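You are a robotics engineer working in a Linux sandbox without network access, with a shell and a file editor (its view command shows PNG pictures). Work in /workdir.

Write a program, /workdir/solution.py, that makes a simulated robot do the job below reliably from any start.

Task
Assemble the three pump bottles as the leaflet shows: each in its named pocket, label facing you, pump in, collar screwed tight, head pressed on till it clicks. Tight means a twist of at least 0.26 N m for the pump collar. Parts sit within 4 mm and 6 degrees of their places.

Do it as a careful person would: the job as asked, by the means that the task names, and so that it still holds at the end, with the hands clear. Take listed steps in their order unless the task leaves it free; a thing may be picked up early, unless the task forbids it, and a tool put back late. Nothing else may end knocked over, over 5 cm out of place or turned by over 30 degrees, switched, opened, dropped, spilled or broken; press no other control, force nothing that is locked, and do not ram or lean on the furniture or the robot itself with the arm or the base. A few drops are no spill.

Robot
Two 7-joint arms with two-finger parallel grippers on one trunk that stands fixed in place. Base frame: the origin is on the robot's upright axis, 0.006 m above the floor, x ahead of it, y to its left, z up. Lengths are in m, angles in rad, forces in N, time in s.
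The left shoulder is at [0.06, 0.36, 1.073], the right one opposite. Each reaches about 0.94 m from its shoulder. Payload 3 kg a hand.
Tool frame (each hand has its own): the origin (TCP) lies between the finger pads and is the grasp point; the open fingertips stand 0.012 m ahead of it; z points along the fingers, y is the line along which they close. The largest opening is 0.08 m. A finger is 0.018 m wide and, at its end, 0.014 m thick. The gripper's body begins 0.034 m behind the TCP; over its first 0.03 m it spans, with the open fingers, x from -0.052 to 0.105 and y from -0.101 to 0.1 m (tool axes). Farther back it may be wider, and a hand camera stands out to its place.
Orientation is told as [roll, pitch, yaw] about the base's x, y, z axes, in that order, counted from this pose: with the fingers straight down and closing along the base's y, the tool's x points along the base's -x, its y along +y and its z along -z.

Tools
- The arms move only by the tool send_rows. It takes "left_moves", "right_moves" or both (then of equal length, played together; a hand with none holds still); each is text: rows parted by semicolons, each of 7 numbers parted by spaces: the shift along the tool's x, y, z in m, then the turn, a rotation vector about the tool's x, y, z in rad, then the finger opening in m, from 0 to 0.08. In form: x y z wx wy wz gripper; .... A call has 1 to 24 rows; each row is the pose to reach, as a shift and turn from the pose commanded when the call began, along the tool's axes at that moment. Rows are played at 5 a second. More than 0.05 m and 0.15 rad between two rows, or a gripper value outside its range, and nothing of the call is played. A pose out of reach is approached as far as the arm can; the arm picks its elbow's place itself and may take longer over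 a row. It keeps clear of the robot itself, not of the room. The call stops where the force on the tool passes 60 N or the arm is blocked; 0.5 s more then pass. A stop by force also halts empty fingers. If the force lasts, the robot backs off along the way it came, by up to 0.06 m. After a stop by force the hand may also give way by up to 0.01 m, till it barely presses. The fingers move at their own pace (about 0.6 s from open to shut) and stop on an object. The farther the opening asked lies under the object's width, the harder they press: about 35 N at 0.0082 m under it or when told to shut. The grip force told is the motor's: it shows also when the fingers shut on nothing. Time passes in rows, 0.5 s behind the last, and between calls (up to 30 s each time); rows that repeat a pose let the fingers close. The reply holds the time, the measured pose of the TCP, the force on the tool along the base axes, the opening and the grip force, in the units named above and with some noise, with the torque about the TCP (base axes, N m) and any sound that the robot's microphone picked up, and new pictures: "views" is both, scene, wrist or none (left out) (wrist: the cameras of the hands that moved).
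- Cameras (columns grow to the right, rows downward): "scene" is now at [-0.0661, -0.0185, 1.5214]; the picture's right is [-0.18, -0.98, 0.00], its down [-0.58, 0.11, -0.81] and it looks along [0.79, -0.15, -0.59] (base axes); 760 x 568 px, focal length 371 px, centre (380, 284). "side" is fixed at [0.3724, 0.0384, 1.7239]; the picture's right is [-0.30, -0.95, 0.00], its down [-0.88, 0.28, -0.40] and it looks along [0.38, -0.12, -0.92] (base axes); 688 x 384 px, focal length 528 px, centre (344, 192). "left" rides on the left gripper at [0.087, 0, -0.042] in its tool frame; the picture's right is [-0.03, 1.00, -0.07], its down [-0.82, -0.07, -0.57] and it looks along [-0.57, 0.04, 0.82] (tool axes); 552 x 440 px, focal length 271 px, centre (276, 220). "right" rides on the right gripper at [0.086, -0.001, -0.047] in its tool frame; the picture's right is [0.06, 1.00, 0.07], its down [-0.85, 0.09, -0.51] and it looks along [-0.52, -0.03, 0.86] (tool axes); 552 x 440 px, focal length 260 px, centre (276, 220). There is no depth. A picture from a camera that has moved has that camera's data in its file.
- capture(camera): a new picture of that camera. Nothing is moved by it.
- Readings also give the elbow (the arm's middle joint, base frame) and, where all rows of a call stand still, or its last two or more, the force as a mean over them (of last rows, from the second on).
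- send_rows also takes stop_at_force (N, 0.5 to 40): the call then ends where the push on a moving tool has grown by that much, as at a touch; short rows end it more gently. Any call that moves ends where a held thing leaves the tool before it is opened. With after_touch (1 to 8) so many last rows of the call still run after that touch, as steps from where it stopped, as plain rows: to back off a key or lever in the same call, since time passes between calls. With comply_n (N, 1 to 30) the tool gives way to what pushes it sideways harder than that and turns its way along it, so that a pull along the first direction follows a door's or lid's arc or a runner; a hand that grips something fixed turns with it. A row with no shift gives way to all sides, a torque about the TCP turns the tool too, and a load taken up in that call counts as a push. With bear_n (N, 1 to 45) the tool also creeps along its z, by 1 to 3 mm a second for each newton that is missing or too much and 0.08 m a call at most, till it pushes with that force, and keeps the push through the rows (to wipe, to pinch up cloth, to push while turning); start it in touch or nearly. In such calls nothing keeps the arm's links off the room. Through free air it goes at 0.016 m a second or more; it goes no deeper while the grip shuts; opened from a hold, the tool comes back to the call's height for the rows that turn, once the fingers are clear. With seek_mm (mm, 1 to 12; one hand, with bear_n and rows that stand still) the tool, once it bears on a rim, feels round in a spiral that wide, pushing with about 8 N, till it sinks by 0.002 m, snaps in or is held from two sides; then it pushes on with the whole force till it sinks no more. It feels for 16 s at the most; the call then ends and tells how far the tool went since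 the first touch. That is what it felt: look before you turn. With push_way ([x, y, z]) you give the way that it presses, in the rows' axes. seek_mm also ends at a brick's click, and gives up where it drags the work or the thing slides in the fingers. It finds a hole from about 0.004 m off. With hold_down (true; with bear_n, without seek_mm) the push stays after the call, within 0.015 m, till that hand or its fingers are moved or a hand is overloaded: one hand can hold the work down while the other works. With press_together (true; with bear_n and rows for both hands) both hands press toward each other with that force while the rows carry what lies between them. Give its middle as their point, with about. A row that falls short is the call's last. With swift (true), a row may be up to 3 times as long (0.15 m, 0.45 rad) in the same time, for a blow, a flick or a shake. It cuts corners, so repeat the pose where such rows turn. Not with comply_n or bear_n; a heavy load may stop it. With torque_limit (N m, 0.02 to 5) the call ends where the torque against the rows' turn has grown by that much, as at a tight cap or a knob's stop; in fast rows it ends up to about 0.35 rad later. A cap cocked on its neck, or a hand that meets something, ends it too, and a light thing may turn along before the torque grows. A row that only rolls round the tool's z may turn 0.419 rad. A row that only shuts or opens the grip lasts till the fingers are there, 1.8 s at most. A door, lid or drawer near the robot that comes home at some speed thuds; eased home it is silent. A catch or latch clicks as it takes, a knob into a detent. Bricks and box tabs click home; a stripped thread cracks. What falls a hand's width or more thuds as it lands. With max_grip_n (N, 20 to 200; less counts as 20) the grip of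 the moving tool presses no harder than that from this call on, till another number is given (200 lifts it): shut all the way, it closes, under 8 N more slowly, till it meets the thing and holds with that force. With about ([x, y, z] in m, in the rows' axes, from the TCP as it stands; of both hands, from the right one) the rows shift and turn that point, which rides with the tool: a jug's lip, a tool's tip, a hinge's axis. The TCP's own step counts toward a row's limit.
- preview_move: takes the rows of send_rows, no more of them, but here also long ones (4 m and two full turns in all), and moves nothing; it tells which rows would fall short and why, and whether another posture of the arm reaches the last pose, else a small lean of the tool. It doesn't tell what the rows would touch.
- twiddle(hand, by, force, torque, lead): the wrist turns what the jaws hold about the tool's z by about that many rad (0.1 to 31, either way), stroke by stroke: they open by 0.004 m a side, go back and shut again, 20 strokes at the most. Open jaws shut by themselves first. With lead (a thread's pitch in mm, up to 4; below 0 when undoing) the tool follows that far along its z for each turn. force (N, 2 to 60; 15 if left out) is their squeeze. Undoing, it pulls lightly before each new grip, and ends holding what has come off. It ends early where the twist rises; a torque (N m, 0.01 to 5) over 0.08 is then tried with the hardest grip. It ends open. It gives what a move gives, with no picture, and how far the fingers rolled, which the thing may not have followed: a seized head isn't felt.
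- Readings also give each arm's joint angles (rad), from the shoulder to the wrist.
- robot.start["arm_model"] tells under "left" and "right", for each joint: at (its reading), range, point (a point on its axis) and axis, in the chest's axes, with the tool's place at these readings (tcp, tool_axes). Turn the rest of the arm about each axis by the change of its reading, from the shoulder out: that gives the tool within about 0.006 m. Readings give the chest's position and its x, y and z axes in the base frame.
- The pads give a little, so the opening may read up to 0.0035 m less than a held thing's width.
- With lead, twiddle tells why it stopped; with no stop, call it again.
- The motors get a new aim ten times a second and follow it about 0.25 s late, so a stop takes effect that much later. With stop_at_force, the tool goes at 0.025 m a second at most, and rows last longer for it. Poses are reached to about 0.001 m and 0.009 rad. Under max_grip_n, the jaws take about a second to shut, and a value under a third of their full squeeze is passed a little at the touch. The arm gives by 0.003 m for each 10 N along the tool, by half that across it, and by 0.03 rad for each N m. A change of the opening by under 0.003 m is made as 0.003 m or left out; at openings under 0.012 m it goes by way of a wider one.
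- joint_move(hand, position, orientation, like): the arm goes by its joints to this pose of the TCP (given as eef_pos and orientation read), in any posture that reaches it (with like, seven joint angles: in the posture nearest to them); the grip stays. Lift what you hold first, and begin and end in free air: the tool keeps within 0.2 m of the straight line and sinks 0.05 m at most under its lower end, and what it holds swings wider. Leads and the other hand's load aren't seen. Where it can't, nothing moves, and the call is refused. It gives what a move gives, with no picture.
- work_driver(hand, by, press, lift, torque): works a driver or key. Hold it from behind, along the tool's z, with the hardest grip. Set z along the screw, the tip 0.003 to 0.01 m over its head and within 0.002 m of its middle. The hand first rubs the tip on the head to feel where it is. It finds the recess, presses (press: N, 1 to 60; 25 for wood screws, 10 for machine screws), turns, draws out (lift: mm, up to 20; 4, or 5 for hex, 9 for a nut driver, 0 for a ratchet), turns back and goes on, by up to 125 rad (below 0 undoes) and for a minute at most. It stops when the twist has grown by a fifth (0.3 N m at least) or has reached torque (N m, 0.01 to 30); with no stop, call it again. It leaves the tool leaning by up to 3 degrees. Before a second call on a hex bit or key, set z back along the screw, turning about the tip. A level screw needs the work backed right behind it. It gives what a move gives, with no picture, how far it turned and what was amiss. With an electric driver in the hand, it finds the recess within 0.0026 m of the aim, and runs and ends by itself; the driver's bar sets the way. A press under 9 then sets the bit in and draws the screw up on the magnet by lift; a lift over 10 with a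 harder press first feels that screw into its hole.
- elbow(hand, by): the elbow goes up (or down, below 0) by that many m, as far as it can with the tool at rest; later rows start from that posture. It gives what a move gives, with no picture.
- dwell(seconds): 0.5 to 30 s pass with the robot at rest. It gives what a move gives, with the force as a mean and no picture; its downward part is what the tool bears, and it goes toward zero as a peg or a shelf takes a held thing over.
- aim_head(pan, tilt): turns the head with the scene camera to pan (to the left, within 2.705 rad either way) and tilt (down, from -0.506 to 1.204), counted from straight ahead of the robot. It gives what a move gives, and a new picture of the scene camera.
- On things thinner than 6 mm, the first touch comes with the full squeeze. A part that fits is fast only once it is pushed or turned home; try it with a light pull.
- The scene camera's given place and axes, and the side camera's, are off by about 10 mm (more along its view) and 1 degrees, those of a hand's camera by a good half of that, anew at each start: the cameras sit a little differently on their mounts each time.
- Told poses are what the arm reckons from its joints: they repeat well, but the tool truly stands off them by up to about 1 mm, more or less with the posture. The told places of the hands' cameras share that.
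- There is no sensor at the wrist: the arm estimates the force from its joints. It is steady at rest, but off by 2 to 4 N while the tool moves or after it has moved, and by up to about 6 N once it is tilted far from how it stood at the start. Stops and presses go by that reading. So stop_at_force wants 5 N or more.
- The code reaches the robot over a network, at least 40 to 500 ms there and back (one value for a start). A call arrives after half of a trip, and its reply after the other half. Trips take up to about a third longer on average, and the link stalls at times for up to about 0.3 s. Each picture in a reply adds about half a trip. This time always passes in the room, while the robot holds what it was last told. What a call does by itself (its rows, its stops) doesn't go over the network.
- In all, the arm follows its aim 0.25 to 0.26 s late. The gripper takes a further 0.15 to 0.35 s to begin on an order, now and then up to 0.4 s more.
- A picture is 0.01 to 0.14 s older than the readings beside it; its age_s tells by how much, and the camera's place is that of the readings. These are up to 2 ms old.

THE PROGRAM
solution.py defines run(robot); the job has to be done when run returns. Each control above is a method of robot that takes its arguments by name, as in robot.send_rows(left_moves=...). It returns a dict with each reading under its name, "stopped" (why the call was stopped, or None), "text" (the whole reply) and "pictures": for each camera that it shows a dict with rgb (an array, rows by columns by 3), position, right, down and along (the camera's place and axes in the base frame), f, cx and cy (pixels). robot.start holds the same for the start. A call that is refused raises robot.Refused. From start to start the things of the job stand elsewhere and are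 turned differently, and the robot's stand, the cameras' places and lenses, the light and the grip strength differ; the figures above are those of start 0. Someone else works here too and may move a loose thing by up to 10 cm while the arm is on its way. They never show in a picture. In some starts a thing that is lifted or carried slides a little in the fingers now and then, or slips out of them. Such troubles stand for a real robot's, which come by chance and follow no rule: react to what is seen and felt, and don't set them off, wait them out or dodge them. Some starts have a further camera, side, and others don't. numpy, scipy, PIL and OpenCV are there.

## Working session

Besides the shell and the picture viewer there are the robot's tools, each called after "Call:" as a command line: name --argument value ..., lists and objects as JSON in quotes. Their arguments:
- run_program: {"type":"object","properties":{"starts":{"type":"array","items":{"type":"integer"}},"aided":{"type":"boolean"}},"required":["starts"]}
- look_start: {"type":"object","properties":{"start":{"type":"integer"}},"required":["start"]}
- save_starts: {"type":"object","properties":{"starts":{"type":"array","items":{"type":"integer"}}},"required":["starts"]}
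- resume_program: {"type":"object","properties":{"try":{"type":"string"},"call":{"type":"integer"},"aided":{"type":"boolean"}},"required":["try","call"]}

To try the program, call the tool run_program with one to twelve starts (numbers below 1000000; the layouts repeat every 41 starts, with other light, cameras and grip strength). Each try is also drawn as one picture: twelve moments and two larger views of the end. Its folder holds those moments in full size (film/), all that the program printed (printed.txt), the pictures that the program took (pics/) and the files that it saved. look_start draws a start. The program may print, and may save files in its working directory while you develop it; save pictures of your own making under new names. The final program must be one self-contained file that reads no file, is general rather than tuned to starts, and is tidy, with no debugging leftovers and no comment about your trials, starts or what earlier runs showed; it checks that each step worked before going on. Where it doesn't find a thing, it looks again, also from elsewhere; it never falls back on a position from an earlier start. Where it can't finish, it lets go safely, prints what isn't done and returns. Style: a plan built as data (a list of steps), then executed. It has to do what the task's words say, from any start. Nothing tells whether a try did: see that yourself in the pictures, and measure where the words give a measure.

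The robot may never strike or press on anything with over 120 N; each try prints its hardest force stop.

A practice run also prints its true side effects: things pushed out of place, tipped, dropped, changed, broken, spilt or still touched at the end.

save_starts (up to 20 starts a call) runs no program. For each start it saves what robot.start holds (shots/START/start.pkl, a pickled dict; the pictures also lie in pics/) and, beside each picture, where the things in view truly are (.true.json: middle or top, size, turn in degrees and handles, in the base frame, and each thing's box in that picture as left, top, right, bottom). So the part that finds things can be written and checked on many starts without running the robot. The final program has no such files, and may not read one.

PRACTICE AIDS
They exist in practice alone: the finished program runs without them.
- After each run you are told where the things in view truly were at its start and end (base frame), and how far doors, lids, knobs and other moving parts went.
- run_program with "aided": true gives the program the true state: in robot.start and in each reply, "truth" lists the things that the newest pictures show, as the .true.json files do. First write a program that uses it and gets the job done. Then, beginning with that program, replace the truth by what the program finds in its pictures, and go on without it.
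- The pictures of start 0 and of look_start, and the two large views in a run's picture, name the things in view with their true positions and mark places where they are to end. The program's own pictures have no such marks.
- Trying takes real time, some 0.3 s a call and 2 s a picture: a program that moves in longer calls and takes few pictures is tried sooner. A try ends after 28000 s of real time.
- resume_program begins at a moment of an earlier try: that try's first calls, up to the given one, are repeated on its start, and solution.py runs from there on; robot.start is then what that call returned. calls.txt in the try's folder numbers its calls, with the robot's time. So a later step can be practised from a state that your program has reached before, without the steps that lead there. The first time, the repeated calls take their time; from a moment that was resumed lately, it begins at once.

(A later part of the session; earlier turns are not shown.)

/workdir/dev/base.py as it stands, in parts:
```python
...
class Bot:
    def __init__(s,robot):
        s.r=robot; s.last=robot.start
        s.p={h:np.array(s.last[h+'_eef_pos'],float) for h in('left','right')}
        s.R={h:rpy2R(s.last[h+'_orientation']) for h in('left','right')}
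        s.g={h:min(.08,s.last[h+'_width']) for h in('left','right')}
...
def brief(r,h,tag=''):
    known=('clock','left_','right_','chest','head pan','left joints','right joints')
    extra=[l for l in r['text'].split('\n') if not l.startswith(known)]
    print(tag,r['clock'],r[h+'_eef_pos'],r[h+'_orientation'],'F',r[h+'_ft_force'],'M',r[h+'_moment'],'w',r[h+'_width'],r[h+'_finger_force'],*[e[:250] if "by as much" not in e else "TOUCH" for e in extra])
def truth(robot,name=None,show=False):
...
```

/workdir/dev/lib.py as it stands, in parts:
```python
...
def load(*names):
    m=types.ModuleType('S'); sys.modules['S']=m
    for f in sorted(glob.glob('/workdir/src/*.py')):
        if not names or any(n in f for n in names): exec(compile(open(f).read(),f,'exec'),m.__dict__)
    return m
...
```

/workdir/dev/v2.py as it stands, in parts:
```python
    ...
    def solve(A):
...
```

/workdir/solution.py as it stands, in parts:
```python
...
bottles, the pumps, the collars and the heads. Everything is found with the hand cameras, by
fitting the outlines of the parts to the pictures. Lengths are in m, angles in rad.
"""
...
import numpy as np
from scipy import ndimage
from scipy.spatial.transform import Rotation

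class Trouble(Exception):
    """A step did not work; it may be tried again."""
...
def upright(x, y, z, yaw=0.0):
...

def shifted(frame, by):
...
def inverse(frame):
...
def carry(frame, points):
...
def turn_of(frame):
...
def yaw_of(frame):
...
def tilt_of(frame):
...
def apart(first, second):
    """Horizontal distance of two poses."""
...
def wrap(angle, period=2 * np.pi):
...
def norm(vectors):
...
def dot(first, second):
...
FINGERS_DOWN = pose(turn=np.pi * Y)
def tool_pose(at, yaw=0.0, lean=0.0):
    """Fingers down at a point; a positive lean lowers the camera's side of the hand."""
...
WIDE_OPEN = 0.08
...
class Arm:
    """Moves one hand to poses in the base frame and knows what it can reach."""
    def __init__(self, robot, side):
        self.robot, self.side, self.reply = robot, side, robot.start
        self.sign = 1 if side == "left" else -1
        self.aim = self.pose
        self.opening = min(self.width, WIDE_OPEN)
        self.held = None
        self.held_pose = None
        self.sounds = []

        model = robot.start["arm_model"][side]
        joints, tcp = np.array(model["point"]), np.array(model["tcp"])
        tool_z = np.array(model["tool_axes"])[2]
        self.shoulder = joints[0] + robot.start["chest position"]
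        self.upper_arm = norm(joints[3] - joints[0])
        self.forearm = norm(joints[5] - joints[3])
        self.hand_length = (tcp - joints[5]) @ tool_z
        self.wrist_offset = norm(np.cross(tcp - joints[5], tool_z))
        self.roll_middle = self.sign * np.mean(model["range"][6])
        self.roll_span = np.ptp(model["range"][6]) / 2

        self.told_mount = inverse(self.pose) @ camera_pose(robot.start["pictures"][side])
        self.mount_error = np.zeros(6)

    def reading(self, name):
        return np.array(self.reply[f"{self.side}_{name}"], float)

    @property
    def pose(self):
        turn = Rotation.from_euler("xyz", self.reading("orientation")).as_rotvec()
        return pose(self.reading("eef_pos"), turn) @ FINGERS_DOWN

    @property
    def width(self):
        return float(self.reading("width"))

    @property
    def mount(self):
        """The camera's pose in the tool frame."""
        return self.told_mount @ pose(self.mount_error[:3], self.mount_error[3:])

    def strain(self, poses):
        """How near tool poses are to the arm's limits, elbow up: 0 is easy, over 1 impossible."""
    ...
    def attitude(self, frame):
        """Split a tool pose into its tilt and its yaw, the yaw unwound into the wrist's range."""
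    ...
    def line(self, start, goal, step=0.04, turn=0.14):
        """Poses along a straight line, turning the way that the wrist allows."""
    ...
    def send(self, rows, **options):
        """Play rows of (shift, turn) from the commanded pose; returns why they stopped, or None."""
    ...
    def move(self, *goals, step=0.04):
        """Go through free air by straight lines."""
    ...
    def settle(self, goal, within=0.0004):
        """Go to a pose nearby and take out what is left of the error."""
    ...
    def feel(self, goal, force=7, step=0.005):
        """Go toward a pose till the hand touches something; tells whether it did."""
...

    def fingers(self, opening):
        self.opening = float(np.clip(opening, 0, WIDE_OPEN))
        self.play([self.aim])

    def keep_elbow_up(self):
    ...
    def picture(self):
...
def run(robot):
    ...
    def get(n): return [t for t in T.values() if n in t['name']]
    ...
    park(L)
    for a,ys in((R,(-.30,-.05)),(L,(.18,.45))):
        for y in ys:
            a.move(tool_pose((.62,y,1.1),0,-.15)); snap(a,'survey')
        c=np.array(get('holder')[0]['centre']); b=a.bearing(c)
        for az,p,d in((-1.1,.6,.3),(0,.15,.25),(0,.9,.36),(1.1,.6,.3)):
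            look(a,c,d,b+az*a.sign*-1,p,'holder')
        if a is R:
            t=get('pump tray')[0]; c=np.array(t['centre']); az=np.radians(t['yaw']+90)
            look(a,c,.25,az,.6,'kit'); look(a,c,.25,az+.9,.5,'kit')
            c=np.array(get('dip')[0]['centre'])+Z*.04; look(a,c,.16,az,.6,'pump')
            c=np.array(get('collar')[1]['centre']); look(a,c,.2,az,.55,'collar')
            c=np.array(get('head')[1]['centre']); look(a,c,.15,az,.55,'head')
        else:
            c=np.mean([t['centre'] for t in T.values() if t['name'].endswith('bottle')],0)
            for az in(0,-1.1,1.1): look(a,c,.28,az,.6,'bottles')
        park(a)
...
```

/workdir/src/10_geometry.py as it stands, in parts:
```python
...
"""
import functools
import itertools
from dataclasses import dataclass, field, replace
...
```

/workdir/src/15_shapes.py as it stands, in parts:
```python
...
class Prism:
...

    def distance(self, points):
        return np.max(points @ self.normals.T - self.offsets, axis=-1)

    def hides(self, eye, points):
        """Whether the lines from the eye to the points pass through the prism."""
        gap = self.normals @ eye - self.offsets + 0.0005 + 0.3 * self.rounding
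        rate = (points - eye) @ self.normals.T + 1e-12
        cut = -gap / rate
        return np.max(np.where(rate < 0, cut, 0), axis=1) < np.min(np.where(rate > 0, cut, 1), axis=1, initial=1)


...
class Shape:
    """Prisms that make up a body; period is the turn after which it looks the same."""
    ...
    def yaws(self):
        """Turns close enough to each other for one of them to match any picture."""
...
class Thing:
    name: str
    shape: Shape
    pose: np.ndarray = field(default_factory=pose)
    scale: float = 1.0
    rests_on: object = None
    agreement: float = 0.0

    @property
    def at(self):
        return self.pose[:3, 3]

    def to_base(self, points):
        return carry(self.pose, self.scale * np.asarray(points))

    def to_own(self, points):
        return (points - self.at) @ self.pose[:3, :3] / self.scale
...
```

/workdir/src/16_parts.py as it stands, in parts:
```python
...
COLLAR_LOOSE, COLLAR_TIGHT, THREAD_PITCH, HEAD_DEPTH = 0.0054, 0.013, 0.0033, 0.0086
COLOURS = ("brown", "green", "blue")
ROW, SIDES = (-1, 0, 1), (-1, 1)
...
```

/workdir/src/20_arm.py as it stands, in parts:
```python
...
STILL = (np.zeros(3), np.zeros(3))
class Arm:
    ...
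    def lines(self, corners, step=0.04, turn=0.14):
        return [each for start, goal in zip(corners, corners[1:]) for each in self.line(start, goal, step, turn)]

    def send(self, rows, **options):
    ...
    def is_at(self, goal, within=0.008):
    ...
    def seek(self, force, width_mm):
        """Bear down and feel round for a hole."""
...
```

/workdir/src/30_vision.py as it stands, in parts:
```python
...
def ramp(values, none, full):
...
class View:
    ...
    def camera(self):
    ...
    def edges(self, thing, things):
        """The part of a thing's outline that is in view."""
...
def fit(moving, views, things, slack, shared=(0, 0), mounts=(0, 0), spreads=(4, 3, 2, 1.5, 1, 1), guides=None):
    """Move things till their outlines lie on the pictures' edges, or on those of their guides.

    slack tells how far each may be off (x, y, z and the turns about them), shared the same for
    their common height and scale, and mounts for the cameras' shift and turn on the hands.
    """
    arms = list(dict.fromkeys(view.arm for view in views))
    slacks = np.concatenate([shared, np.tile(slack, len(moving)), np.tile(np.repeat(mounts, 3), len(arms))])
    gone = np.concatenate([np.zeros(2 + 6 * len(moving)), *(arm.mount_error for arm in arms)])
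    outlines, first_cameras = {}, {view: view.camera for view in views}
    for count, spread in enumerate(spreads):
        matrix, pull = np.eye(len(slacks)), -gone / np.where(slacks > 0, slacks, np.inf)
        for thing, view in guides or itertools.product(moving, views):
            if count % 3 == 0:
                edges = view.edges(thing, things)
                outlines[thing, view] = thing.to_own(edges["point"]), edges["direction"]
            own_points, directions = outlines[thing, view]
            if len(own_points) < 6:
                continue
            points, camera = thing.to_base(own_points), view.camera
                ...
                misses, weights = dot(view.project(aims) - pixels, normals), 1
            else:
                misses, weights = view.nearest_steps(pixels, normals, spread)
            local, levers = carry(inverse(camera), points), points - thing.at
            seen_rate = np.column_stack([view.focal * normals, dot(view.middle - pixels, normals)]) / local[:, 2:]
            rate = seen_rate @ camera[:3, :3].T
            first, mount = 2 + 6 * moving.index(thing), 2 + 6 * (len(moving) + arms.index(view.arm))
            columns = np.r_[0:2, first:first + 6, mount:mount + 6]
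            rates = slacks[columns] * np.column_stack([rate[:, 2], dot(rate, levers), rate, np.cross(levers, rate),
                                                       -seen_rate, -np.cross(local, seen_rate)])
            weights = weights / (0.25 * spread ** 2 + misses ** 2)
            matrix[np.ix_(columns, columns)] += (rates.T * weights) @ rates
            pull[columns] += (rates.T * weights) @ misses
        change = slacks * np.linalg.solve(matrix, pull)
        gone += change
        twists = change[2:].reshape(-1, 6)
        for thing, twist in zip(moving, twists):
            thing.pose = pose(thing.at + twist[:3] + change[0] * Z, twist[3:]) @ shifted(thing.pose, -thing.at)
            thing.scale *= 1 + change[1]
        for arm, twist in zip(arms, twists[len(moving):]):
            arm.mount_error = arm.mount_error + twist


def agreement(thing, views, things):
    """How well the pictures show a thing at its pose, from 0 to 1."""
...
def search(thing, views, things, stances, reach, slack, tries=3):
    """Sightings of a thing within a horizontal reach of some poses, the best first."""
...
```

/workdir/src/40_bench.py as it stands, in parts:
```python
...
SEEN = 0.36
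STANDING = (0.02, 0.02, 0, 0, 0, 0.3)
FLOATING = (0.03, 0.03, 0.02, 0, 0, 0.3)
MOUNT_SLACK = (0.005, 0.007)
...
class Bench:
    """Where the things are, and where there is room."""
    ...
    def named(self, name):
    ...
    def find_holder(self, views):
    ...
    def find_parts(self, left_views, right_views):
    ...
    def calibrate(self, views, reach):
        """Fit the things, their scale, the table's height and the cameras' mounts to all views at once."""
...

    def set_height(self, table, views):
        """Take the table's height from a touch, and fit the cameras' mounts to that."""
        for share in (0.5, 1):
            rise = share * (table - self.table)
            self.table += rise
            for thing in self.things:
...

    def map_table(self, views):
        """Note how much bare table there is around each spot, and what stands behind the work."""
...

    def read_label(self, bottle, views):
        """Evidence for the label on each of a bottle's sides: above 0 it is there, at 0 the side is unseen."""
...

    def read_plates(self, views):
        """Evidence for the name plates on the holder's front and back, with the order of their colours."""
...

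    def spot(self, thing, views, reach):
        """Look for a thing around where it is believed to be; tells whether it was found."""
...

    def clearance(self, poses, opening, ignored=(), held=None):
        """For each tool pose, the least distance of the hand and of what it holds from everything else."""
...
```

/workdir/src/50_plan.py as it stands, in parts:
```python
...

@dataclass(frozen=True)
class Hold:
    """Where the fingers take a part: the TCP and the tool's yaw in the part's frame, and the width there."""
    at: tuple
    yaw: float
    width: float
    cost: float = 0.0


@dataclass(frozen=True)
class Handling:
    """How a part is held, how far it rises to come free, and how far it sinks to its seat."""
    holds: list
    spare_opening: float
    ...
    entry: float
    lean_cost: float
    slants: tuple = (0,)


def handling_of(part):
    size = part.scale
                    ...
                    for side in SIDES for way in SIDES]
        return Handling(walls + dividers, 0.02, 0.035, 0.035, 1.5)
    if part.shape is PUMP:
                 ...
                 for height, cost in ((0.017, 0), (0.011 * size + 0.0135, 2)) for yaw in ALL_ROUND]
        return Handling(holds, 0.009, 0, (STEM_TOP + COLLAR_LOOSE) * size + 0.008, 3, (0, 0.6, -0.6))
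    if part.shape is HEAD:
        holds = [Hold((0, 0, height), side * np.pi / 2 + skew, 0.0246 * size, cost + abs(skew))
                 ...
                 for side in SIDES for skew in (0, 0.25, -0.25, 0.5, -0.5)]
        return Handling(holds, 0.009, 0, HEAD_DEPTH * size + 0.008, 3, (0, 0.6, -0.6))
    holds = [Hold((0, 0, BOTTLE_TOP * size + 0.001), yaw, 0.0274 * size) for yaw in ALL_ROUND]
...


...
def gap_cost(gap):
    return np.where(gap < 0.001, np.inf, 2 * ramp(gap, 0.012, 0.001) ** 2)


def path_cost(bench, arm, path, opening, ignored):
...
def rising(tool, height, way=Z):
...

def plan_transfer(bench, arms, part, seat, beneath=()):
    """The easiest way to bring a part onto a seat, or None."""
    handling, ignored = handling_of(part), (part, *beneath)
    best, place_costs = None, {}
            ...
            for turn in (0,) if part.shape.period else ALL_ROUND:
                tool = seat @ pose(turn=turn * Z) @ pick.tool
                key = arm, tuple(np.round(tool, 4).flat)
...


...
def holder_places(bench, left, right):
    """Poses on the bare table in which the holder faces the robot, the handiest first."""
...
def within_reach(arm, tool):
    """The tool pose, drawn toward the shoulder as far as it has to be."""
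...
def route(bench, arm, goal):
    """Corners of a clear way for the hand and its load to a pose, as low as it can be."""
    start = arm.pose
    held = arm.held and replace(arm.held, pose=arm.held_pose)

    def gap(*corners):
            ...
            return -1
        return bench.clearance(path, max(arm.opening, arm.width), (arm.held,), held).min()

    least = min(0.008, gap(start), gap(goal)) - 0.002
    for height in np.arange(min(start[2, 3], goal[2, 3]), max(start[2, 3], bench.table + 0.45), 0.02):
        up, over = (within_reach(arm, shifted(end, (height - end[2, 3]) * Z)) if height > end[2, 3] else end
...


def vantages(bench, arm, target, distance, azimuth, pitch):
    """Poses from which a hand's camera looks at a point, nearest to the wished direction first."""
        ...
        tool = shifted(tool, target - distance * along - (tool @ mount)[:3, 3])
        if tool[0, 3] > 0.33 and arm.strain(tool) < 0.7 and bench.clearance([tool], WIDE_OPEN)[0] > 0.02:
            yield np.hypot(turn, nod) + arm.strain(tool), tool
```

```bash
cd /workdir && python - <<'EOF'
def sub(p,a,b):
    s=open(p).read(); assert s.count(a)==1,(p,a,s.count(a)); open(p,'w').write(s.replace(a,b))
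g,sh,pa,ar,vi,be,pl=['src/'+n+'.py' for n in '10_geometry 15_shapes 16_parts 20_arm 30_vision 40_bench 50_plan'.split()]
sub(g,"import functools\n","import contextlib\nimport copy\nimport functools\n")
sub(g,"from scipy import ndimage\n","from scipy import linalg, ndimage\n")
sub(sh,"""    def distance(self, points):
""","""    def moved(self, frame):
        other, turn = copy.deepcopy(self), frame[:3, :3].T
        other.centre, other.normals = carry(frame, self.centre), self.normals @ turn
        other.offsets += other.normals @ frame[:3, 3]
        other.edges["point"] = carry(frame, self.edges["point"])
        for name in ("direction", "faces"):
            other.edges[name] = self.edges[name] @ turn
        return other

    def distance(self, points):
""")
sub(sh,"""    agreement: float = 0.0
""","""    agreement: float = 0.0
    lost: bool = False
""")
sub(sh,"""    def hides(self, eye, points):
        eye, points = self.to_own""","""    def joined(self, others):
        \"\"\"This thing and others as one body.\"\"\"
        prisms = [prism.moved(pose(self.to_own(other.at), turn_of(inverse(self.pose) @ other.pose)))
                  for other in others for prism in other.shape.prisms]
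        return replace(self, shape=Shape(*self.shape.prisms, *prisms)) if others else self

    def hides(self, eye, points):
        eye, points = self.to_own""")
sub(vi,"""    slack tells how far each may be off (x, y, z and the turns about them), shared the same for
    their common height and scale, and mounts for the cameras' shift and turn on the hands.
""","""    The columns of slack are the shifts and turns by which each may be off; shared tells the same for
    their common height and scale, and mounts for the cameras' shift and turn on the hands.
""")
sub(vi,"""    slacks = np.concatenate([shared, np.tile(slack, len(moving)), np.tile(np.repeat(mounts, 3), len(arms))])
    gone = np.concatenate([np.zeros(2 + 6 * len(moving)), *(arm.mount_error for arm in arms)])
""","""    slacks = linalg.block_diag(*shared, *[slack] * len(moving), *np.tile(np.repeat(mounts, 3), len(arms)))
    gone = np.linalg.pinv(slacks) @ np.concatenate([np.zeros(2 + 6 * len(moving)), *(arm.mount_error for arm in arms)])
""")
sub(vi,"-gone / np.where(slacks > 0, slacks, np.inf)","-gone")
sub(vi,"""            rates = slacks[columns] * np.column_stack([rate[:, 2], dot(rate, levers), rate, np.cross(levers, rate),
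                                                       -seen_rate, -np.cross(local, seen_rate)])
""","""            rates = np.column_stack([rate[:, 2], dot(rate, levers), rate, np.cross(levers, rate),
                                     -seen_rate, -np.cross(local, seen_rate)]) @ slacks[np.ix_(columns, columns)]
""")
sub(vi,"""        change = slacks * np.linalg.solve(matrix, pull)
        gone += change
""","""        step = np.linalg.solve(matrix, pull)
        gone, change = gone + step, slacks @ step
""")
sub(be,"STANDING = (0.02, 0.02, 0, 0, 0, 0.3)","STANDING = np.diag((0.02, 0.02, 0, 0, 0, 0.3))")
sub(be,"FLOATING = (0.03, 0.03, 0.02, 0, 0, 0.3)","FLOATING = np.diag((0.03, 0.03, 0.02, 0, 0, 0.3))\nIN_FINGERS = np.diag((0.001, 0.0005, 0.003, 0.02, 0.1, 0.1))")
s=open(be).read(); a=s.index("    def spot("); b=s.index("    def clearance(")
s=s[:a]+'''    def spot(self, thing, views, reach=0.012, stances=None):
        """Look for a thing, with what rests on it, around where it is believed to be; tells whether it is there."""
        load = self.load(thing)
        others = [other for other in self.things if other is not thing and other not in load and not other.lost]
        rivals = [other for other in others if other.kind == thing.kind]
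        slack = STANDING * (1, 1, 1, 1, 1, thing.shape.period > 0)
        for seen in search(thing.joined(load), views, others, stances or [thing.pose], reach, slack,
                           tries=2 if reach < 0.03 else 6):
            thing.agreement = seen.agreement
            if seen.agreement < SEEN:
                break
            if all(apart(seen.pose, rival.pose) > 0.015 for rival in rivals):
                self.move(thing, seen.pose)
                thing.lost = False
                return True
        return False

    def spot_in_hand(self, arm, view):
        """See how the held part sits between the fingers."""
        part, tool = arm.held, arm.pose
        slack = linalg.block_diag(tool[:3, :3], tool[:3, :3]) @ IN_FINGERS * (1, 1, 1, 1, 1, part.shape.period > 0)
        slack[:3] += np.cross(slack[3:].T, part.at - tool[:3, 3]).T
        fit([part], [view], self.things, slack, spreads=(8, 6, 5, 4, 3, 2, 1.5, 1, 1))
        part.agreement = agreement(part, [view], self.things)
        arm.held_pose = inverse(tool) @ part.pose

'''+s[b:]
open(be,'w').write(s)
sub(be,'''    def clearance(self, poses, opening, ignored=(), held=None):''','''    def clearance_of(self, arm, poses):
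        held = arm.held and replace(arm.held, pose=arm.held_pose)
        return self.clearance(poses, max(arm.opening, arm.width), (arm.held,), held).min()

    def clearance(self, poses, opening, ignored=(), held=None):''')
sub(sh,'''    @property
    def at(self):''','''    @property
    def kind(self):
        return self.name.split()[-1]

    @property
    def at(self):''')
sub(pl,"    held = arm.held and replace(arm.held, pose=arm.held_pose)\n","")
sub(pl,"bench.clearance(path, max(arm.opening, arm.width), (arm.held,), held).min()","bench.clearance_of(arm, path)")
sub(pl,"max(start[2, 3], bench.table + 0.45), 0.02)","max(start[2, 3], goal[2, 3], bench.table + 0.4) + 0.05, 0.02)")
sub(pl,"bench.clearance([tool], WIDE_OPEN)[0] > 0.02","bench.clearance_of(arm, [tool]) > 0.02")
sub(pl,"gap < 0.001, np.inf, 2 * ramp(gap, 0.012, 0.001) ** 2","gap < 0, np.inf, 3 * ramp(gap, 0.012, 0) ** 3")
sub(pl,'''def plan_transfer(bench, arms, part, seat, beneath=()):
    """The easiest way to bring a part onto a seat, or None."""
    handling, ignored = handling_of(part), (part, *beneath)''','''def plan_transfer(bench, arms, part, seat):
    """The easiest way to bring a part onto a seat, or None."""
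    handling, ignored = handling_of(part), [part, seat.support]
    if seat.support not in (None, bench.holder):
        ignored += bench.load(seat.support)''')
sub(pl,"tool = seat @ pose(","tool = seat.pose @ pose(")
sub(pl,'''@dataclass
class Transfer:''','''@dataclass
class Seat:
    """Where a part belongs: a pose in the frame of its support, or in the base frame."""
    support: Thing
    offset: np.ndarray

    @property
    def pose(self):
        return self.support.pose @ self.offset if self.support else self.offset


@dataclass
class Transfer:''')
sub(ar,'''        return [each for start, goal in zip(corners, corners[1:]) for each in self.line(start, goal, step, turn)]
''','''        """Poses along straight lines, with a short rest at each corner."""
        return [each for start, goal in zip(corners, corners[1:])
                for each in (*self.line(start, goal, step, turn), goal)][:-1]
''')
EOF
cat > src/60_hands.py <<'EOF'


# ---------------------------------------------------------------- looking, taking and putting

class Hands:
    """The two arms at the bench. One works at a time, while the other waits aside."""

    def __init__(self, robot):
        self.arms = self.left, self.right = Arm(robot, "left"), Arm(robot, "right")
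        self.bench = Bench()

    def park(self, *arms):
        for arm in arms:
            if not arm.is_at(arm.home):
                arm.move(*route(self.bench, arm, arm.home))

    def travel(self, arm, goal):
        self.park(*(other for other in self.arms if other is not arm))
        arm.move(*route(self.bench, arm, goal))
        arm.keep_elbow_up()

    def look(self, target, azimuths, distance=0.28, pitch=0.6, arms=None):
        """Pictures of a point from those of these directions that a hand can get to."""
        views = []
        for azimuth in azimuths:
            options = []
            for arm in arms or [arm for arm in self.arms if arm.held] or self.arms:
                if not arm.held:
                    arm.opening = WIDE_OPEN
                nearest = itertools.islice(vantages(self.bench, arm, target, distance, azimuth, pitch), 3)
                options += [(cost + apart(tool, arm.pose) + apart(tool, arm.home), arm, tool) for cost, tool in nearest]
            if options:
                _, arm, tool = min(options, key=lambda option: option[0])
                self.travel(arm, tool)
                views.append(arm.picture())
        return views

    def find_front(self, thing, views):
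        """Turn a bottle's or the holder's frame to its label or its name plates, with more looks if need be."""
        bench, looked_at = self.bench, set()
        while True:
            if thing is bench.holder:
                evidence, bench.order = bench.read_plates(views)
            else:
                evidence = bench.read_label(thing, views)
            azimuths = wrap(yaw_of(thing.pose) + np.pi / 2 + thing.shape.period * np.arange(len(evidence)))
            doubtful = set(np.flatnonzero(evidence > -0.5))
            if evidence.max() > 1 or len(doubtful) == 1 or doubtful <= looked_at:
                break
            side = min(doubtful - looked_at, key=lambda side: abs(azimuths[side]) - evidence[side])
            looked_at.add(side)
            views = views + self.look(thing.at + 0.03 * Z, [0.75 * azimuths[side]], pitch=0.8)
        thing.pose = thing.pose @ pose(turn=evidence.argmax() * thing.shape.period * Z)

    def find(self, thing):
        """Look for a thing that is not where it was, from several sides."""
        bench = self.bench
        thing.lost = True
        middle = upright(*thing.at[:2], bench.table)
        views = self.look(middle[:3, 3], (0.6, -0.6), 0.36, 0.45)
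        stances = [shifted(middle, height * Z) @ pose(turn=yaw * Z) for height in (0, TRAY_FLOOR * bench.scale)
                   for yaw in thing.joined(bench.load(thing)).shape.yaws()]
        if not bench.spot(thing, views, 0.16, stances):
            raise Trouble(f"the {thing.name} is not to be found")
        if thing.kind in ("holder", "bottle") and not bench.load(thing):
            self.find_front(thing, views)

    def approach(self, part, seat):
        """Bring an open hand over a part, and see that the part is still there."""
        for _ in range(3):
            if part.lost:
                self.find(part)
            transfer = plan_transfer(self.bench, self.arms, part, seat)
            if transfer is None:
                raise Trouble(f"no hand can bring the {part.name} to its place")
            arm, planned = transfer.arm, part.pose
            arm.opening = transfer.opening
            self.travel(arm, transfer.path[-1])
            if not self.bench.spot(part, [arm.picture()], 0.12 if part.shape is HOLDER else 0.012):
                part.lost = True
            elif apart(part.pose, planned) < 0.005:
                return transfer
        raise Trouble(f"the {part.name} does not stay in its place")

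    def take(self, part, seat):
        """Pick a part up in a way that suits its seat."""
        transfer = self.approach(part, seat)
        arm, grip = transfer.arm, part.pose @ transfer.tool
        arm.move(*(shifted(grip, height * transfer.way) for height in (HOVER, 0.035)), step=0.025)
        if arm.feel(grip) and not arm.is_at(grip, 0.002):
            raise Trouble(f"the fingers met something on their way to the {part.name}")
        arm.settle(grip)
        arm.grip(transfer.width, part.name)
        arm.held, arm.held_pose, part.rests_on = part, inverse(arm.pose) @ part.pose, None
        lift = handling_of(part).lift
        if lift and arm.feel(shifted(grip, lift * Z), force=20):
            raise Trouble(f"the {part.name} does not come free")
        if not lift:
            arm.move(shifted(grip, HOVER * transfer.way), step=0.02)
        return transfer

    def present(self, arm, seat):
        """Bring the held part over its seat, and line the two up by the camera."""
        bench, entry = self.bench, handling_of(arm.held).entry * Z
        for _ in range(4):
            self.travel(arm, shifted(seat.pose, entry) @ inverse(arm.held_pose))
            view = arm.picture()
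            bench.spot_in_hand(arm, view)
            if seat.support and not all(bench.spot(each, [view]) for each in dict.fromkeys((bench.holder, seat.support))):
                self.find(bench.holder)
            goal = shifted(seat.pose, entry) @ inverse(arm.held_pose)
            if arm.is_at(goal, 0.005):
                arm.settle(goal)
                return
        raise Trouble(f"the {arm.held.name} does not line up with its place")

    def put(self, arm, seat):
        """Lower the held part onto its seat by touch, let go, and see that it sits there."""
        part, handling = arm.held, handling_of(arm.held)
        self.present(arm, seat)
        arm.feel(shifted(seat.pose, -0.004 * Z) @ inverse(arm.held_pose), force=7)
        for force in handling.pushes:
            if part.at[2] > seat.pose[2, 3] + handling.proud:
                arm.seek(force, 4)
        if part.at[2] > seat.pose[2, 3] + handling.proud:
            raise Trouble(f"the {part.name} does not go home")
        arm.release()
        part.pose, part.rests_on = seat.pose, seat.support
        arm.move(within_reach(arm, shifted(arm.pose, HOVER * Z)), step=0.02)
        if not self.bench.spot(part, [arm.picture()]) or apart(part.pose, seat.pose) > 0.004:
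            part.lost = True
            raise Trouble(f"the {part.name} does not sit in its place")

    def back_off(self):
        """After a trouble, lift the working hand clear."""
        for arm in self.arms:
            with contextlib.suppress(Trouble):
                if not arm.is_at(arm.home):
                    if not arm.held and arm.opening == 0:
                        arm.release()
                    arm.feel(shifted(arm.pose, 0.05 * Z), force=20)
EOF
cat > src/70_job.py <<'EOF'


# ---------------------------------------------------------------- the steps of the job

STROKE = 2.1
ARM_GIVE = 0.0003
TIGHT_ENOUGH, TIGHT = 0.34, 0.46
SEAT_HEIGHTS = {"pump": BOTTLE_TOP, "collar": BOTTLE_TOP - COLLAR_LOOSE, "head": BOTTLE_TOP + STEM_TOP - HEAD_DEPTH}


class Job(Hands):
    def __init__(self, robot):
        super().__init__(robot)
        self.viewpoints = itertools.cycle([(0, 0, 0), (0.04, 0.05, -0.04), (-0.03, -0.05, 0.03), (0.06, -0.03, 0.02)])
        self.chosen = {}

    def survey(self):
        bench = self.bench = Bench()
        offset, views = next(self.viewpoints), []
        for arm, sides in ((self.right, (-0.05, -0.3)), (self.left, (0.18, 0.45))):
            arm.balance, arm.mount_error, arm.opening = None, np.zeros(6), WIDE_OPEN
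            for side in sides:
                self.travel(arm, tool_pose(np.add((0.62, side, 1.1), offset), lean=-0.15))
                views.append(arm.picture())
        views.sort(key=lambda view: view.eye[1])
        bench.find_holder(views)
        bench.find_parts(views[2:], views[:2])
        bench.map_table(views)
        bottles = [thing for thing in bench.things if thing.kind == "bottle"]
        among_bottles = np.mean([bottle.at for bottle in bottles], axis=0) + 0.06 * Z
        views += self.look(among_bottles, (-1.1, 0, 1.1), arms=[self.left])
        views += self.look(bench.holder.at, (0.5,), arms=[self.right])
        views += self.look(bench.tray.at + 0.06 * Z, yaw_of(bench.tray.pose) + np.array([2.4, 1.5]), 0.25,
                           arms=[self.right])
        bench.calibrate(views, 0.03)
        bench.map_table(views)
        bench.set_height(self.touch_table(), views)
        for thing in (bench.holder, *bottles):
            self.find_front(thing, views)

    def touch_table(self):
        """The table's height, from a light touch of the shut fingers on a bare spot."""
        bench, arm = self.bench, self.right
        spots = GROUND[bench.room > 0.03][::5] + bench.table * Z
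        for spot in spots[np.argsort(norm(spots - bench.holder.at + 0.15 * X + 0.1 * Y))]:
            tool = tool_pose(spot + FINGERTIP * Z)
            if path_cost(bench, arm, rising(shifted(tool, 0.012 * Z), 0.05), 0, ()) < 0.15:
                arm.opening = 0.0
                self.travel(arm, shifted(tool, 0.02 * Z))
                if arm.feel(shifted(tool, -0.012 * Z), force=6, step=0.002) and arm.is_at(tool, 0.008):
                    height = arm.pose[2, 3] - FINGERTIP
                    arm.move(shifted(tool, HOVER * Z))
                    return height
                break
        raise Trouble("the table was not felt where it is seen")

    def face_holder(self):
        bench = self.bench
        places = holder_places(bench, self.left, self.right)
        if not places:
            raise Trouble("there is no room to turn the holder")
        if places[0] is not bench.holder.pose:
            self.bring(bench.holder, Seat(None, places[0]))
        views = self.look(bench.holder.at, (yaw_of(bench.holder.pose) - FACING_ROBOT,), pitch=0.75)
        bench.holder.lost = not bench.spot(bench.holder, views)
        evidence, bench.order = bench.read_plates(views)
        if bench.holder.lost or evidence[0] <= 0:
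            self.find(bench.holder)
            raise Trouble("the name plates are not to be seen in front")

    def bring(self, part, seat):
        arm = next((arm for arm in self.arms if arm.held is part), None)
        if arm is None:
            self.transfer = self.take(part, seat)
        self.put(self.transfer.arm, replace(seat, offset=seat.offset @ pose(turn=self.transfer.turn * Z)))

    def bottle_at(self, place):
        return self.bench.named(f"{self.bench.order[ROW.index(place)]} bottle")

    def seat_bottle(self, place):
        bench, bottle = self.bench, self.bottle_at(place)
        self.bring(bottle, Seat(bench.holder, pose(bench.scale * (place * POCKET_PITCH * X + POCKET_FLOOR * Z))))

    def mount(self, kind, place):
        """Put the handiest loose part of a kind on a bottle."""
        bench = self.bench
        seat = Seat(self.bottle_at(place), pose(bench.scale * SEAT_HEIGHTS[kind] * Z))
        if (kind, place) not in self.chosen:
            transfers = {part: plan_transfer(bench, self.arms, part, seat) for part in bench.things
                         if part.kind == kind and part not in self.chosen.values()}
            self.chosen[kind, place] = min(transfers, key=lambda part: getattr(transfers[part], "cost", np.inf))
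        self.bring(self.chosen[kind, place], seat)

    def screw_collar(self, place):
        bench, bottle, collar = self.bench, self.bottle_at(place), self.chosen["collar", place]
        height = (BOTTLE_TOP + STEM_TOP) * bench.scale - 0.029
        sweep = np.linspace(STROKE / 2, -STROKE / 2, 5)
        arm, yaw = min(itertools.product(self.arms, yaw_of(bench.holder.pose) + np.array([0, np.pi])),
                       key=lambda way: 0.3 * way[0].is_at(way[0].home) + way[0].strain(
                           np.array([tool_pose(bottle.at + height * Z, way[1] + turn) for turn in sweep])).max())
        arm.opening = COLLAR_WIDTH * bench.scale + 0.01
        self.travel(arm, tool_pose(bottle.at + (height + 0.055) * Z, yaw + STROKE / 2))
        view = arm.picture()
        if not (bench.spot(bench.holder, [view]) and bench.spot(bottle, [view])):
            self.find(bench.holder)
            raise Trouble("the holder is not where it was")
        start = tool_pose(bottle.at + height * Z, yaw + STROKE / 2)
        arm.settle(shifted(start, 0.05 * Z))
        if arm.feel(start) and not arm.is_at(start, 0.002):
            raise Trouble("the fingers met something on their way to the collar")
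        idle = []
        for _ in range(16):
            arm.grip(COLLAR_WIDTH * bench.scale, collar.name)
            idle.append(arm.twist)
            tight = self.run_down(arm) and self.tighten(arm, np.median(idle))
            idle.append(arm.twist)
            arm.release()
            if tight:
                break
            arm.roll(arm.attitude(arm.pose)[1] - arm.attitude(start)[1])
            arm.move(start)
        else:
            raise Trouble("the collar does not get tight")
        collar.pose = bottle.pose @ pose(bench.scale * (BOTTLE_TOP - COLLAR_TIGHT) * Z)
        arm.move(shifted(arm.pose, HOVER * Z), step=0.02)
        view = arm.picture()
        if not (bench.spot(bench.holder, [view], 0.025) and bench.spot(collar, [view])) \
                or apart(collar.pose, bottle.pose) > 0.003:
            raise Trouble("the collar does not sit down on its neck")

    @staticmethod
    def run_down(arm):
        """One stroke along the thread, bearing down so that the holder stays; tells whether the twist rose."""
        rows = [((24 * ARM_GIVE + THREAD_PITCH * turn / (2 * np.pi)) * Z, turn * Z) for turn in np.linspace(0, STROKE, 20)]
        ease = (rows[-1][0] - rows[0][0], rows[-1][1])
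        return bool(arm.send([(rows[0][0] / 2, 0 * Z), *rows, rows[-1], ease], torque_limit=0.25))

    @staticmethod
    def tighten(arm, idle):
        """Bear down and turn on in small steps; tells whether the twist has reached its measure."""
        press, twists = 32 * ARM_GIVE * Z, []
        arm.send([(share * press, 0 * Z) for share in (1 / 3, 2 / 3, 1)])
        while len(twists) < 14 and (len(twists) < 3 or np.mean(twists[-3:]) < TIGHT):
            if arm.send([(0 * Z, 0.035 * Z)] * 3):
                raise Trouble("the hand was stopped on the collar")
            twists.append(arm.twist - idle)
        arm.send([(-share * press, -0.015 * Z) for share in (0, 0.5, 1)])
        return max(np.mean(twists[-3:]) - TIGHT, np.mean(twists[-6:]) - TIGHT_ENOUGH) >= 0

    def inspect(self):
        bench = self.bench
        views = self.look(bench.holder.at + 0.1 * Z, (0.5, -0.5), 0.3, 0.8)
        self.park(*self.arms)


@dataclass(frozen=True)
class Step:
    what: str
    action: object
    arguments: tuple = ()


POCKETS = dict(zip(ROW, ("left", "middle", "right")))
PLAN = [Step("look over the table", Job.survey),
        Step("set the holder with its name plates to the front", Job.face_holder),
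        *(Step(f"stand the {POCKETS[place]} bottle in its pocket", Job.seat_bottle, (place,)) for place in ROW[::-1]),
        *(Step(f"put the {POCKETS[place]} pump in", Job.mount, ("pump", place)) for place in ROW),
        *(step for place in ROW for step in (
            Step(f"lay the {POCKETS[place]} collar on", Job.mount, ("collar", place)),
            Step(f"screw the {POCKETS[place]} collar tight", Job.screw_collar, (place,)))),
        *(Step(f"press the {POCKETS[place]} head on", Job.mount, ("head", place)) for place in ROW),
        Step("check the finished set", Job.inspect)]
ATTEMPTS = 3


def carry_out(job, step):
    """Try a step, and again after a trouble; tells whether it was done."""
    for _ in range(ATTEMPTS):
        try:
            step.action(job, *step.arguments)
            return True
        except Trouble as trouble:
            print(f"Trying to {step.what}: {trouble}.")
            job.back_off()
    return False


def run(robot):
    job = Job(robot)
    undone = list(itertools.dropwhile(lambda step: carry_out(job, step), PLAN))
    print("Not done: " + "; ".join(step.what for step in undone) + "." if undone else "The three bottles are assembled.")
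EOF
python - <<'EOF'
def sub(p,a,b):
    s=open(p).read(); assert s.count(a)==1,(p,a,s.count(a)); open(p,'w').write(s.replace(a,b))
g,sh,pa,ar,vi,be,pl=['/workdir/src/'+n+'.py' for n in '10_geometry 15_shapes 16_parts 20_arm 30_vision 40_bench 50_plan'.split()]
sub(pa,'COLOURS = (','COLLAR_WIDTH, FINGERTIP = 0.036, 0.012\nCOLOURS = (')
sub(ar,'''    def fingers(self, opening):
        self.opening = float(np.clip(opening, 0, WIDE_OPEN))
        self.send([STILL])
''','''    def roll(self, angle):
        """Turn the empty hand briskly about its own axis."""
        count = int(abs(angle) / 0.35) + 1
        if self.send([(0 * Z, angle * index / count * Z) for index in range(1, count + 1)]):
            raise Trouble(f"the {self.side} hand cannot turn back")

    def grip(self, width, name):
        self.opening = 0.0
        self.send([STILL])
        if not -0.006 < self.width - width < 0.003:
            raise Trouble(f"the fingers did not close on the {name}")

    def release(self):
        self.held, self.opening = None, min(self.width + 0.013, WIDE_OPEN)
        self.send([STILL])
''')
sub(ar,'''    @property
    def mount(self):''','''    @property
    def twist(self):
        """The torque against a clockwise turn about the upright."""
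        return self.reading("moment")[2]

    @property
    def mount(self):''')
sub(ar,"                self.held = None\n                raise","                self.held, held.lost = None, True\n                raise")
sub(pl,'''    lean_cost: float
    slants: tuple = (0,)
''','''    lean_cost: float
    slants: tuple = (0,)
    pushes: tuple = (8,)
    proud: float = 0.004
''')
sub(pl,"0.02, 0.035, 0.035, 1.5)","0.02, 0.035, 0.035, 1.5, pushes=(), proud=0.012)")
sub(pl,"size + 0.008, 3, (0, 0.6, -0.6))\n    if","size + 0.008, 3, (0, 0.6, -0.6), (5,), 0.007)\n    if")
sub(pl,"HEAD_DEPTH * size + 0.008, 3, (0, 0.6, -0.6))","HEAD_DEPTH * size + 0.008, 3, (0, 0.6, -0.6), (35, 45), 0.003)")
EOF
cat > dev/trace.py <<'EOF'

# ======== dev only
import pickle as _pk, time as _tm, traceback as _tb, sys as _sys
np.set_printoptions(precision=4,suppress=True,linewidth=200)
class _T:
    n=0; clock=0; truth=[]; f=None; log=[]; job=None
def _say(*a):
    if _T.f: print(*a,file=_T.f,flush=True)
def _where():
    f=_sys._getframe(2); o=[]
    while f:
        n=f.f_code.co_name
        if n in('carry_out','run'): break
        if n not in('send','play','w') and n[0] not in '<_': o.append(n)
        f=f.f_back
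    return '.'.join(o[:3][::-1])
class _Proxy:
    def __init__(s,r): s.r=r; s.start=r.start; s.Refused=r.Refused
    def __getattr__(s,name):
        def call(**k):
            try: r=getattr(s.r,name)(**k)
            except s.Refused as e: _T.log.append((name,str(e))); _say('REFUSED',e); raise
            _T.n+=1
            _T.log.append((name,{**r,'pictures':{c:{a:b for a,b in p.items() if a!='rgb'} for c,p in r.get('pictures',{}).items()}}))
            if name=='capture': _T.truth=r.get('truth') or []; _say(_T.n,'PIC',k['camera'],_where()); return r
            h=k.get('hand') or('left' if 'left_moves' in k else 'right'); _T.clock=r['clock']
            ex=[l[:110] for l in r['text'].split('\n') if not l.startswith(('clock','left_','right_','chest','head pan','left joints','right joints'))]
            ex=['TOUCH' if 'the push' in e or 'by as much' in e else e for e in ex]
            _say(_T.n,r['clock'],h[0],_where(),r[h+'_eef_pos'],r[h+'_orientation'],'F',r[h+'_ft_force'],'M',r[h+'_moment'][2],'w',r[h+'_width'],round(r[h+'_finger_force']),*ex)
            return r
        return call
_KEY={'holder':'holder','bottle':'bottle','pump':'dip','collar':'collar','head':'head','tray':'pump tray'}
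_MID={'holder':(0,0,.018),'bottle':(0,0,.058),'pump':(0,0,-.036),'collar':(0,0,.0085),'head':(0,-.01275,.011),'tray':(0,0,.06)}
def _err(t):
    c=t.to_base(_MID[t.kind]); C=[x for x in _T.truth if (t.name.split()[0] if t.kind=='bottle' else _KEY[t.kind]) in x['name']]
    if not C: return 'no truth'
    x=min(C,key=lambda x:norm(c-x['centre']))
    return 'err %s yaw %.0f tilt %.0f/%s'%(((c-x['centre'])*1e3).round(1),np.degrees(wrap(yaw_of(t.pose)-np.radians(x['yaw']))) if t.shape.period else 0,np.degrees(tilt_of(t.pose)),x['tilt'])
def _wrap(o,name,after=None,before=None):
    f=o[name] if isinstance(o,dict) else getattr(o,name)
    def w(*a,**k):
        b=before(*a) if before else None; t=_tm.process_time(); r=f(*a,**k)
        if after: after(r,b,_tm.process_time()-t,*a)
        return r
    o.__setitem__(name,w) if isinstance(o,dict) else setattr(o,name,w)
_wrap(Bench,'spot',lambda r,b,dt,s,t,*a:_say('   spot',t.name,r,'%.2f'%t.agreement,'moved',((t.at-b[:3,3])*1e3).round(1),'%.1f'%np.degrees(wrap(yaw_of(t.pose)-yaw_of(b))),_err(t),'%.1fs'%dt),lambda s,t,*a:t.pose)
def _ih(r,b,dt,s,arm,v):
    d=arm.held_pose@inverse(b); _say('   inhand',arm.held.name,'%.2f'%arm.held.agreement,(d[:3,3]*1e3).round(1),np.degrees(turn_of(d)).round(1),_err(arm.held),'%.1fs'%dt)
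_wrap(Bench,'spot_in_hand',_ih,lambda s,arm,v:arm.held_pose)
_wrap(Bench,'set_height',lambda r,b,dt,s,h,v:_say('   table %.4f seen %.4f scale %.3f'%(h,b,s.scale),[round(x['size'][0]/(.26 if 'holder' in x['name'] else .27),3) for x in _T.truth if 'holder' in x['name'] or x['name']=='pump tray'],*[a.mount_error*1e3 for a in _T.job.arms]),lambda s,h,v:s.table)
_wrap(Bench,'read_label',lambda r,b,dt,s,t,v:_say('   label',t.name,r.round(1)))
_wrap(Bench,'read_plates',lambda r,b,dt,s,v:_say('   plates',r[0].round(1),r[1]))
_wrap(globals(),'plan_transfer',lambda r,b,dt,B,A,p,*a:_say('   plan',p.name,r and '%s cost %.1f lean %.1f at %s way %s'%(r.arm.side,r.cost,tilt_of(r.tool@FINGERS_DOWN),r.tool[:3,3],r.way.round(1)),'%.1fs'%dt))
def _step(job,step):
    _T.job=job; _say('== STEP',PLAN.index(step),step.what,'after call',_T.n)
    if not globals().get('_REPLAY'): _save(job,'state_%02d.pkl'%PLAN.index(step))
def _shapes(): return {'h':HOLDER,'p':PUMP,'c':COLLAR,'d':HEAD,'t':PUMP_TRAY,**BOTTLES,**{k:v for k,v in globals().items() if isinstance(v,type) and v.__module__==Job.__module__}}
def _save(job,fn):
    K={id(v):k for k,v in _shapes().items()}
    class P(_pk.Pickler):
        def persistent_id(s,o): return 'robot' if isinstance(o,_Proxy) else 'reply' if isinstance(o,dict) and 'pictures' in o else K.get(id(o))
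    try: P(open(fn,'wb')).dump(job.__dict__)
    except Exception as e: _say('no state',e)
def _load(fn,robot):
    class U(_pk.Unpickler):
        def persistent_load(s,k): return robot if k=='robot' else robot.start if k=='reply' else _shapes()[k]
    job=Job.__new__(Job); job.__dict__.update(U(fn).load()); return job
_wrap(globals(),'carry_out',None,_step)
_print=print
def print(*a,**k):
    _print(*a,**k)
    if 'file' not in k: _say('!!',*a)
_run=run
def run(robot):
    _T.f=_T.f or open('trace.txt','w')
    try:
        if globals().get('_STATE'):
            import io,base64,zlib
            job=_load(io.BytesIO(zlib.decompress(base64.b64decode(_STATE))),_Proxy(robot))
            for step in PLAN[_FROM:_TO]:
                if not carry_out(job,step): break
        else: _run(_Proxy(robot))
    except Exception:
        if globals().get('_REPLAY'): raise
        print(_tb.format_exc()[-700:])
    finally:
        if not globals().get('_REPLAY'): _pk.dump((dict(robot.start),_T.log),open('log.pkl','wb'))
    print('clock',_T.clock,'calls',_T.n,'cpu %.0f'%_tm.process_time())
EOF
cat > build.sh <<'EOF'
#!/bin/bash
cd /workdir; cat src/*.py > solution.py; [ "$1" = final ] || cat dev/trace.py >> solution.py; python -c "import solution"
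EOF
chmod +x build.sh; ./build.sh; python -V; python -m pyflakes solution.py 2>&1 | head; cat runs/016_start0/calls.txt | head -5 | cut -c1-200
```

```text
Python 3.13.15
python3.13: No module named pyflakes
1 0.1 s capture
2 3.1 s send_rows
3 7.0 s send_rows
4 9.1 s send_rows
5 11.4 s send_rows
```

Call:
run_program --starts '[100,101]' --aided true

```text
start 100: the program ran to its end; ended at 184 s after 113 calls; force stops 0; side effects: none; picture: runs/020_start100/film.png
truly, at the start (base frame, m): stone bottle holder middle [0.731, 0.157, 0.755], turned -3.0 degrees; brown shampoo bottle middle [0.669, 0.452, 0.797], turned 12.0 degrees; pump with dip tube middle [0.779, -0.047, 0.816], turned 1.0 degrees; green conditioner bottle middle [0.752, 0.373, 0.797], turned -18.0 degrees; pump with dip tube middle [0.79, -0.116, 0.816], turned 18.0 degrees; blue body wash bottle middle [0.653, 0.323, 0.797], turned -66.0 degrees; pump with dip tube middle [0.802, -0.184, 0.816], turned -77.0 degrees; pump collar middle [0.706, -0.034, 0.751], turned 81.0 degrees; pump head middle [0.631, -0.063, 0.753], turned -33.0 degrees; pump collar middle [0.728, -0.142, 0.751], turned 131.0 degrees; pump head middle [0.66, -0.14, 0.753], turned 7.0 degrees; pump collar middle [0.737, -0.218, 0.751], turned 55.0 degrees; pump head middle [0.661, -0.22, 0.753], turned 36.0 degrees; pump tray middle [0.731, -0.126, 0.794], turned -80.0 degrees; bottle tray middle [0.725, 0.379, 0.746], turned -96.0 degrees
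truly, at the end (base frame, m): stone bottle holder middle [0.582, 0.11, 0.755], turned -90.0 degrees; brown shampoo bottle middle [0.669, 0.452, 0.797], turned 12.0 degrees; pump with dip tube middle [0.779, -0.047, 0.816], turned 1.0 degrees; green conditioner bottle middle [0.752, 0.373, 0.797], turned -18.0 degrees; pump with dip tube middle [0.79, -0.116, 0.816], turned 18.0 degrees; blue body wash bottle middle [0.653, 0.323, 0.797], turned -66.0 degrees; pump with dip tube middle [0.802, -0.184, 0.816], turned -77.0 degrees; pump collar middle [0.706, -0.034, 0.751], turned 81.0 degrees; pump head middle [0.631, -0.063, 0.753], turned -33.0 degrees; pump collar middle [0.728, -0.142, 0.751], turned 131.0 degrees; pump head middle [0.66, -0.14, 0.753], turned 7.0 degrees; pump collar middle [0.737, -0.218, 0.751], turned 55.0 degrees; pump head middle [0.661, -0.22, 0.753], turned 36.0 degrees; bottle tray middle [0.725, 0.379, 0.746], turned -96.0 degrees
Trying to stand the right bottle in its pocket: the blue bottle does not stay in its place.
Trying to stand the right bottle in its pocket: the blue bottle does not stay in its place.
Trying to stand the right bottle in its pocket: the blue bottle does not stay in its place.
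Not done: stand the right bottle in its pocket; stand the middle bottle in its pocket; stand the left bottle in its pocket; put the left pump in; put the middle pump in; put the right pump in; lay the left collar on; screw the left collar tight; lay the middle collar on; screw the middle collar tight; lay the right collar on; screw the right collar tight; press the left head on; press the middle head on; press the right head on; check the finished set.
clock 184.2 calls 113 cpu 41

start 101: the program ran to its end; ended at 519 s after 266 calls; force stops 0; side effects: none; picture: runs/020_start101/film.png
truly, at the start (base frame, m): stone bottle holder middle [0.751, 0.191, 0.762], turned -1.0 degrees; brown shampoo bottle middle [0.608, 0.553, 0.806], turned -5.0 degrees; pump with dip tube middle [0.725, -0.032, 0.825], turned 85.0 degrees; green conditioner bottle middle [0.732, 0.458, 0.806], turned 15.0 degrees; pump with dip tube middle [0.747, -0.1, 0.825], turned -1.0 degrees; blue body wash bottle middle [0.685, 0.367, 0.806], turned 126.0 degrees; pump with dip tube middle [0.768, -0.169, 0.825], turned 63.0 degrees; pump collar middle [0.677, -0.043, 0.758], turned 10.0 degrees; pump head middle [0.611, -0.059, 0.761], turned 92.0 degrees; pump collar middle [0.7, -0.12, 0.758], turned 161.0 degrees; pump head middle [0.618, -0.119, 0.761], turned -121.0 degrees; pump collar middle [0.702, -0.201, 0.758], turned -38.0 degrees; pump head middle [0.627, -0.203, 0.761], turned 64.0 degrees; pump tray middle [0.687, -0.119, 0.803], turned -72.0 degrees
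truly, at the end (base frame, m): stone bottle holder middle [0.589, 0.162, 0.762], turned -90.0 degrees; brown shampoo bottle middle [0.589, 0.242, 0.81], turned 90.0 degrees; pump with dip tube middle [0.589, 0.242, 0.831], turned 90.0 degrees; green conditioner bottle middle [0.589, 0.162, 0.81], turned -90.0 degrees; pump with dip tube middle [0.589, 0.163, 0.831], turned 31.0 degrees; blue body wash bottle middle [0.589, 0.082, 0.81], turned -90.0 degrees; pump with dip tube middle [0.59, 0.082, 0.831], turned 93.0 degrees; pump collar middle [0.676, -0.043, 0.758], turned 10.0 degrees; pump head middle [0.611, -0.058, 0.761], turned 92.0 degrees; pump collar middle [0.7, -0.12, 0.758], turned 161.0 degrees; pump head middle [0.618, -0.119, 0.761], turned -121.0 degrees; pump collar middle [0.589, 0.242, 0.868], turned -50.0 degrees; pump head middle [0.627, -0.203, 0.761], turned 64.0 degrees; bottle tray middle [0.688, 0.466, 0.753], turned -77.0 degrees
Trying to stand the left bottle in its pocket: the brown bottle does not sit in its place.
Trying to lay the left collar on: the second collar does not sit in its place.
Trying to lay the left collar on: the second collar is not to be found.
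Trying to lay the left collar on: the second collar is not to be found.
Not done: lay the left collar on; screw the left collar tight; lay the middle collar on; screw the middle collar tight; lay the right collar on; screw the right collar tight; press the left head on; press the middle head on; press the right head on; check the finished set.
clock 518.9 calls 266 cpu 78
```

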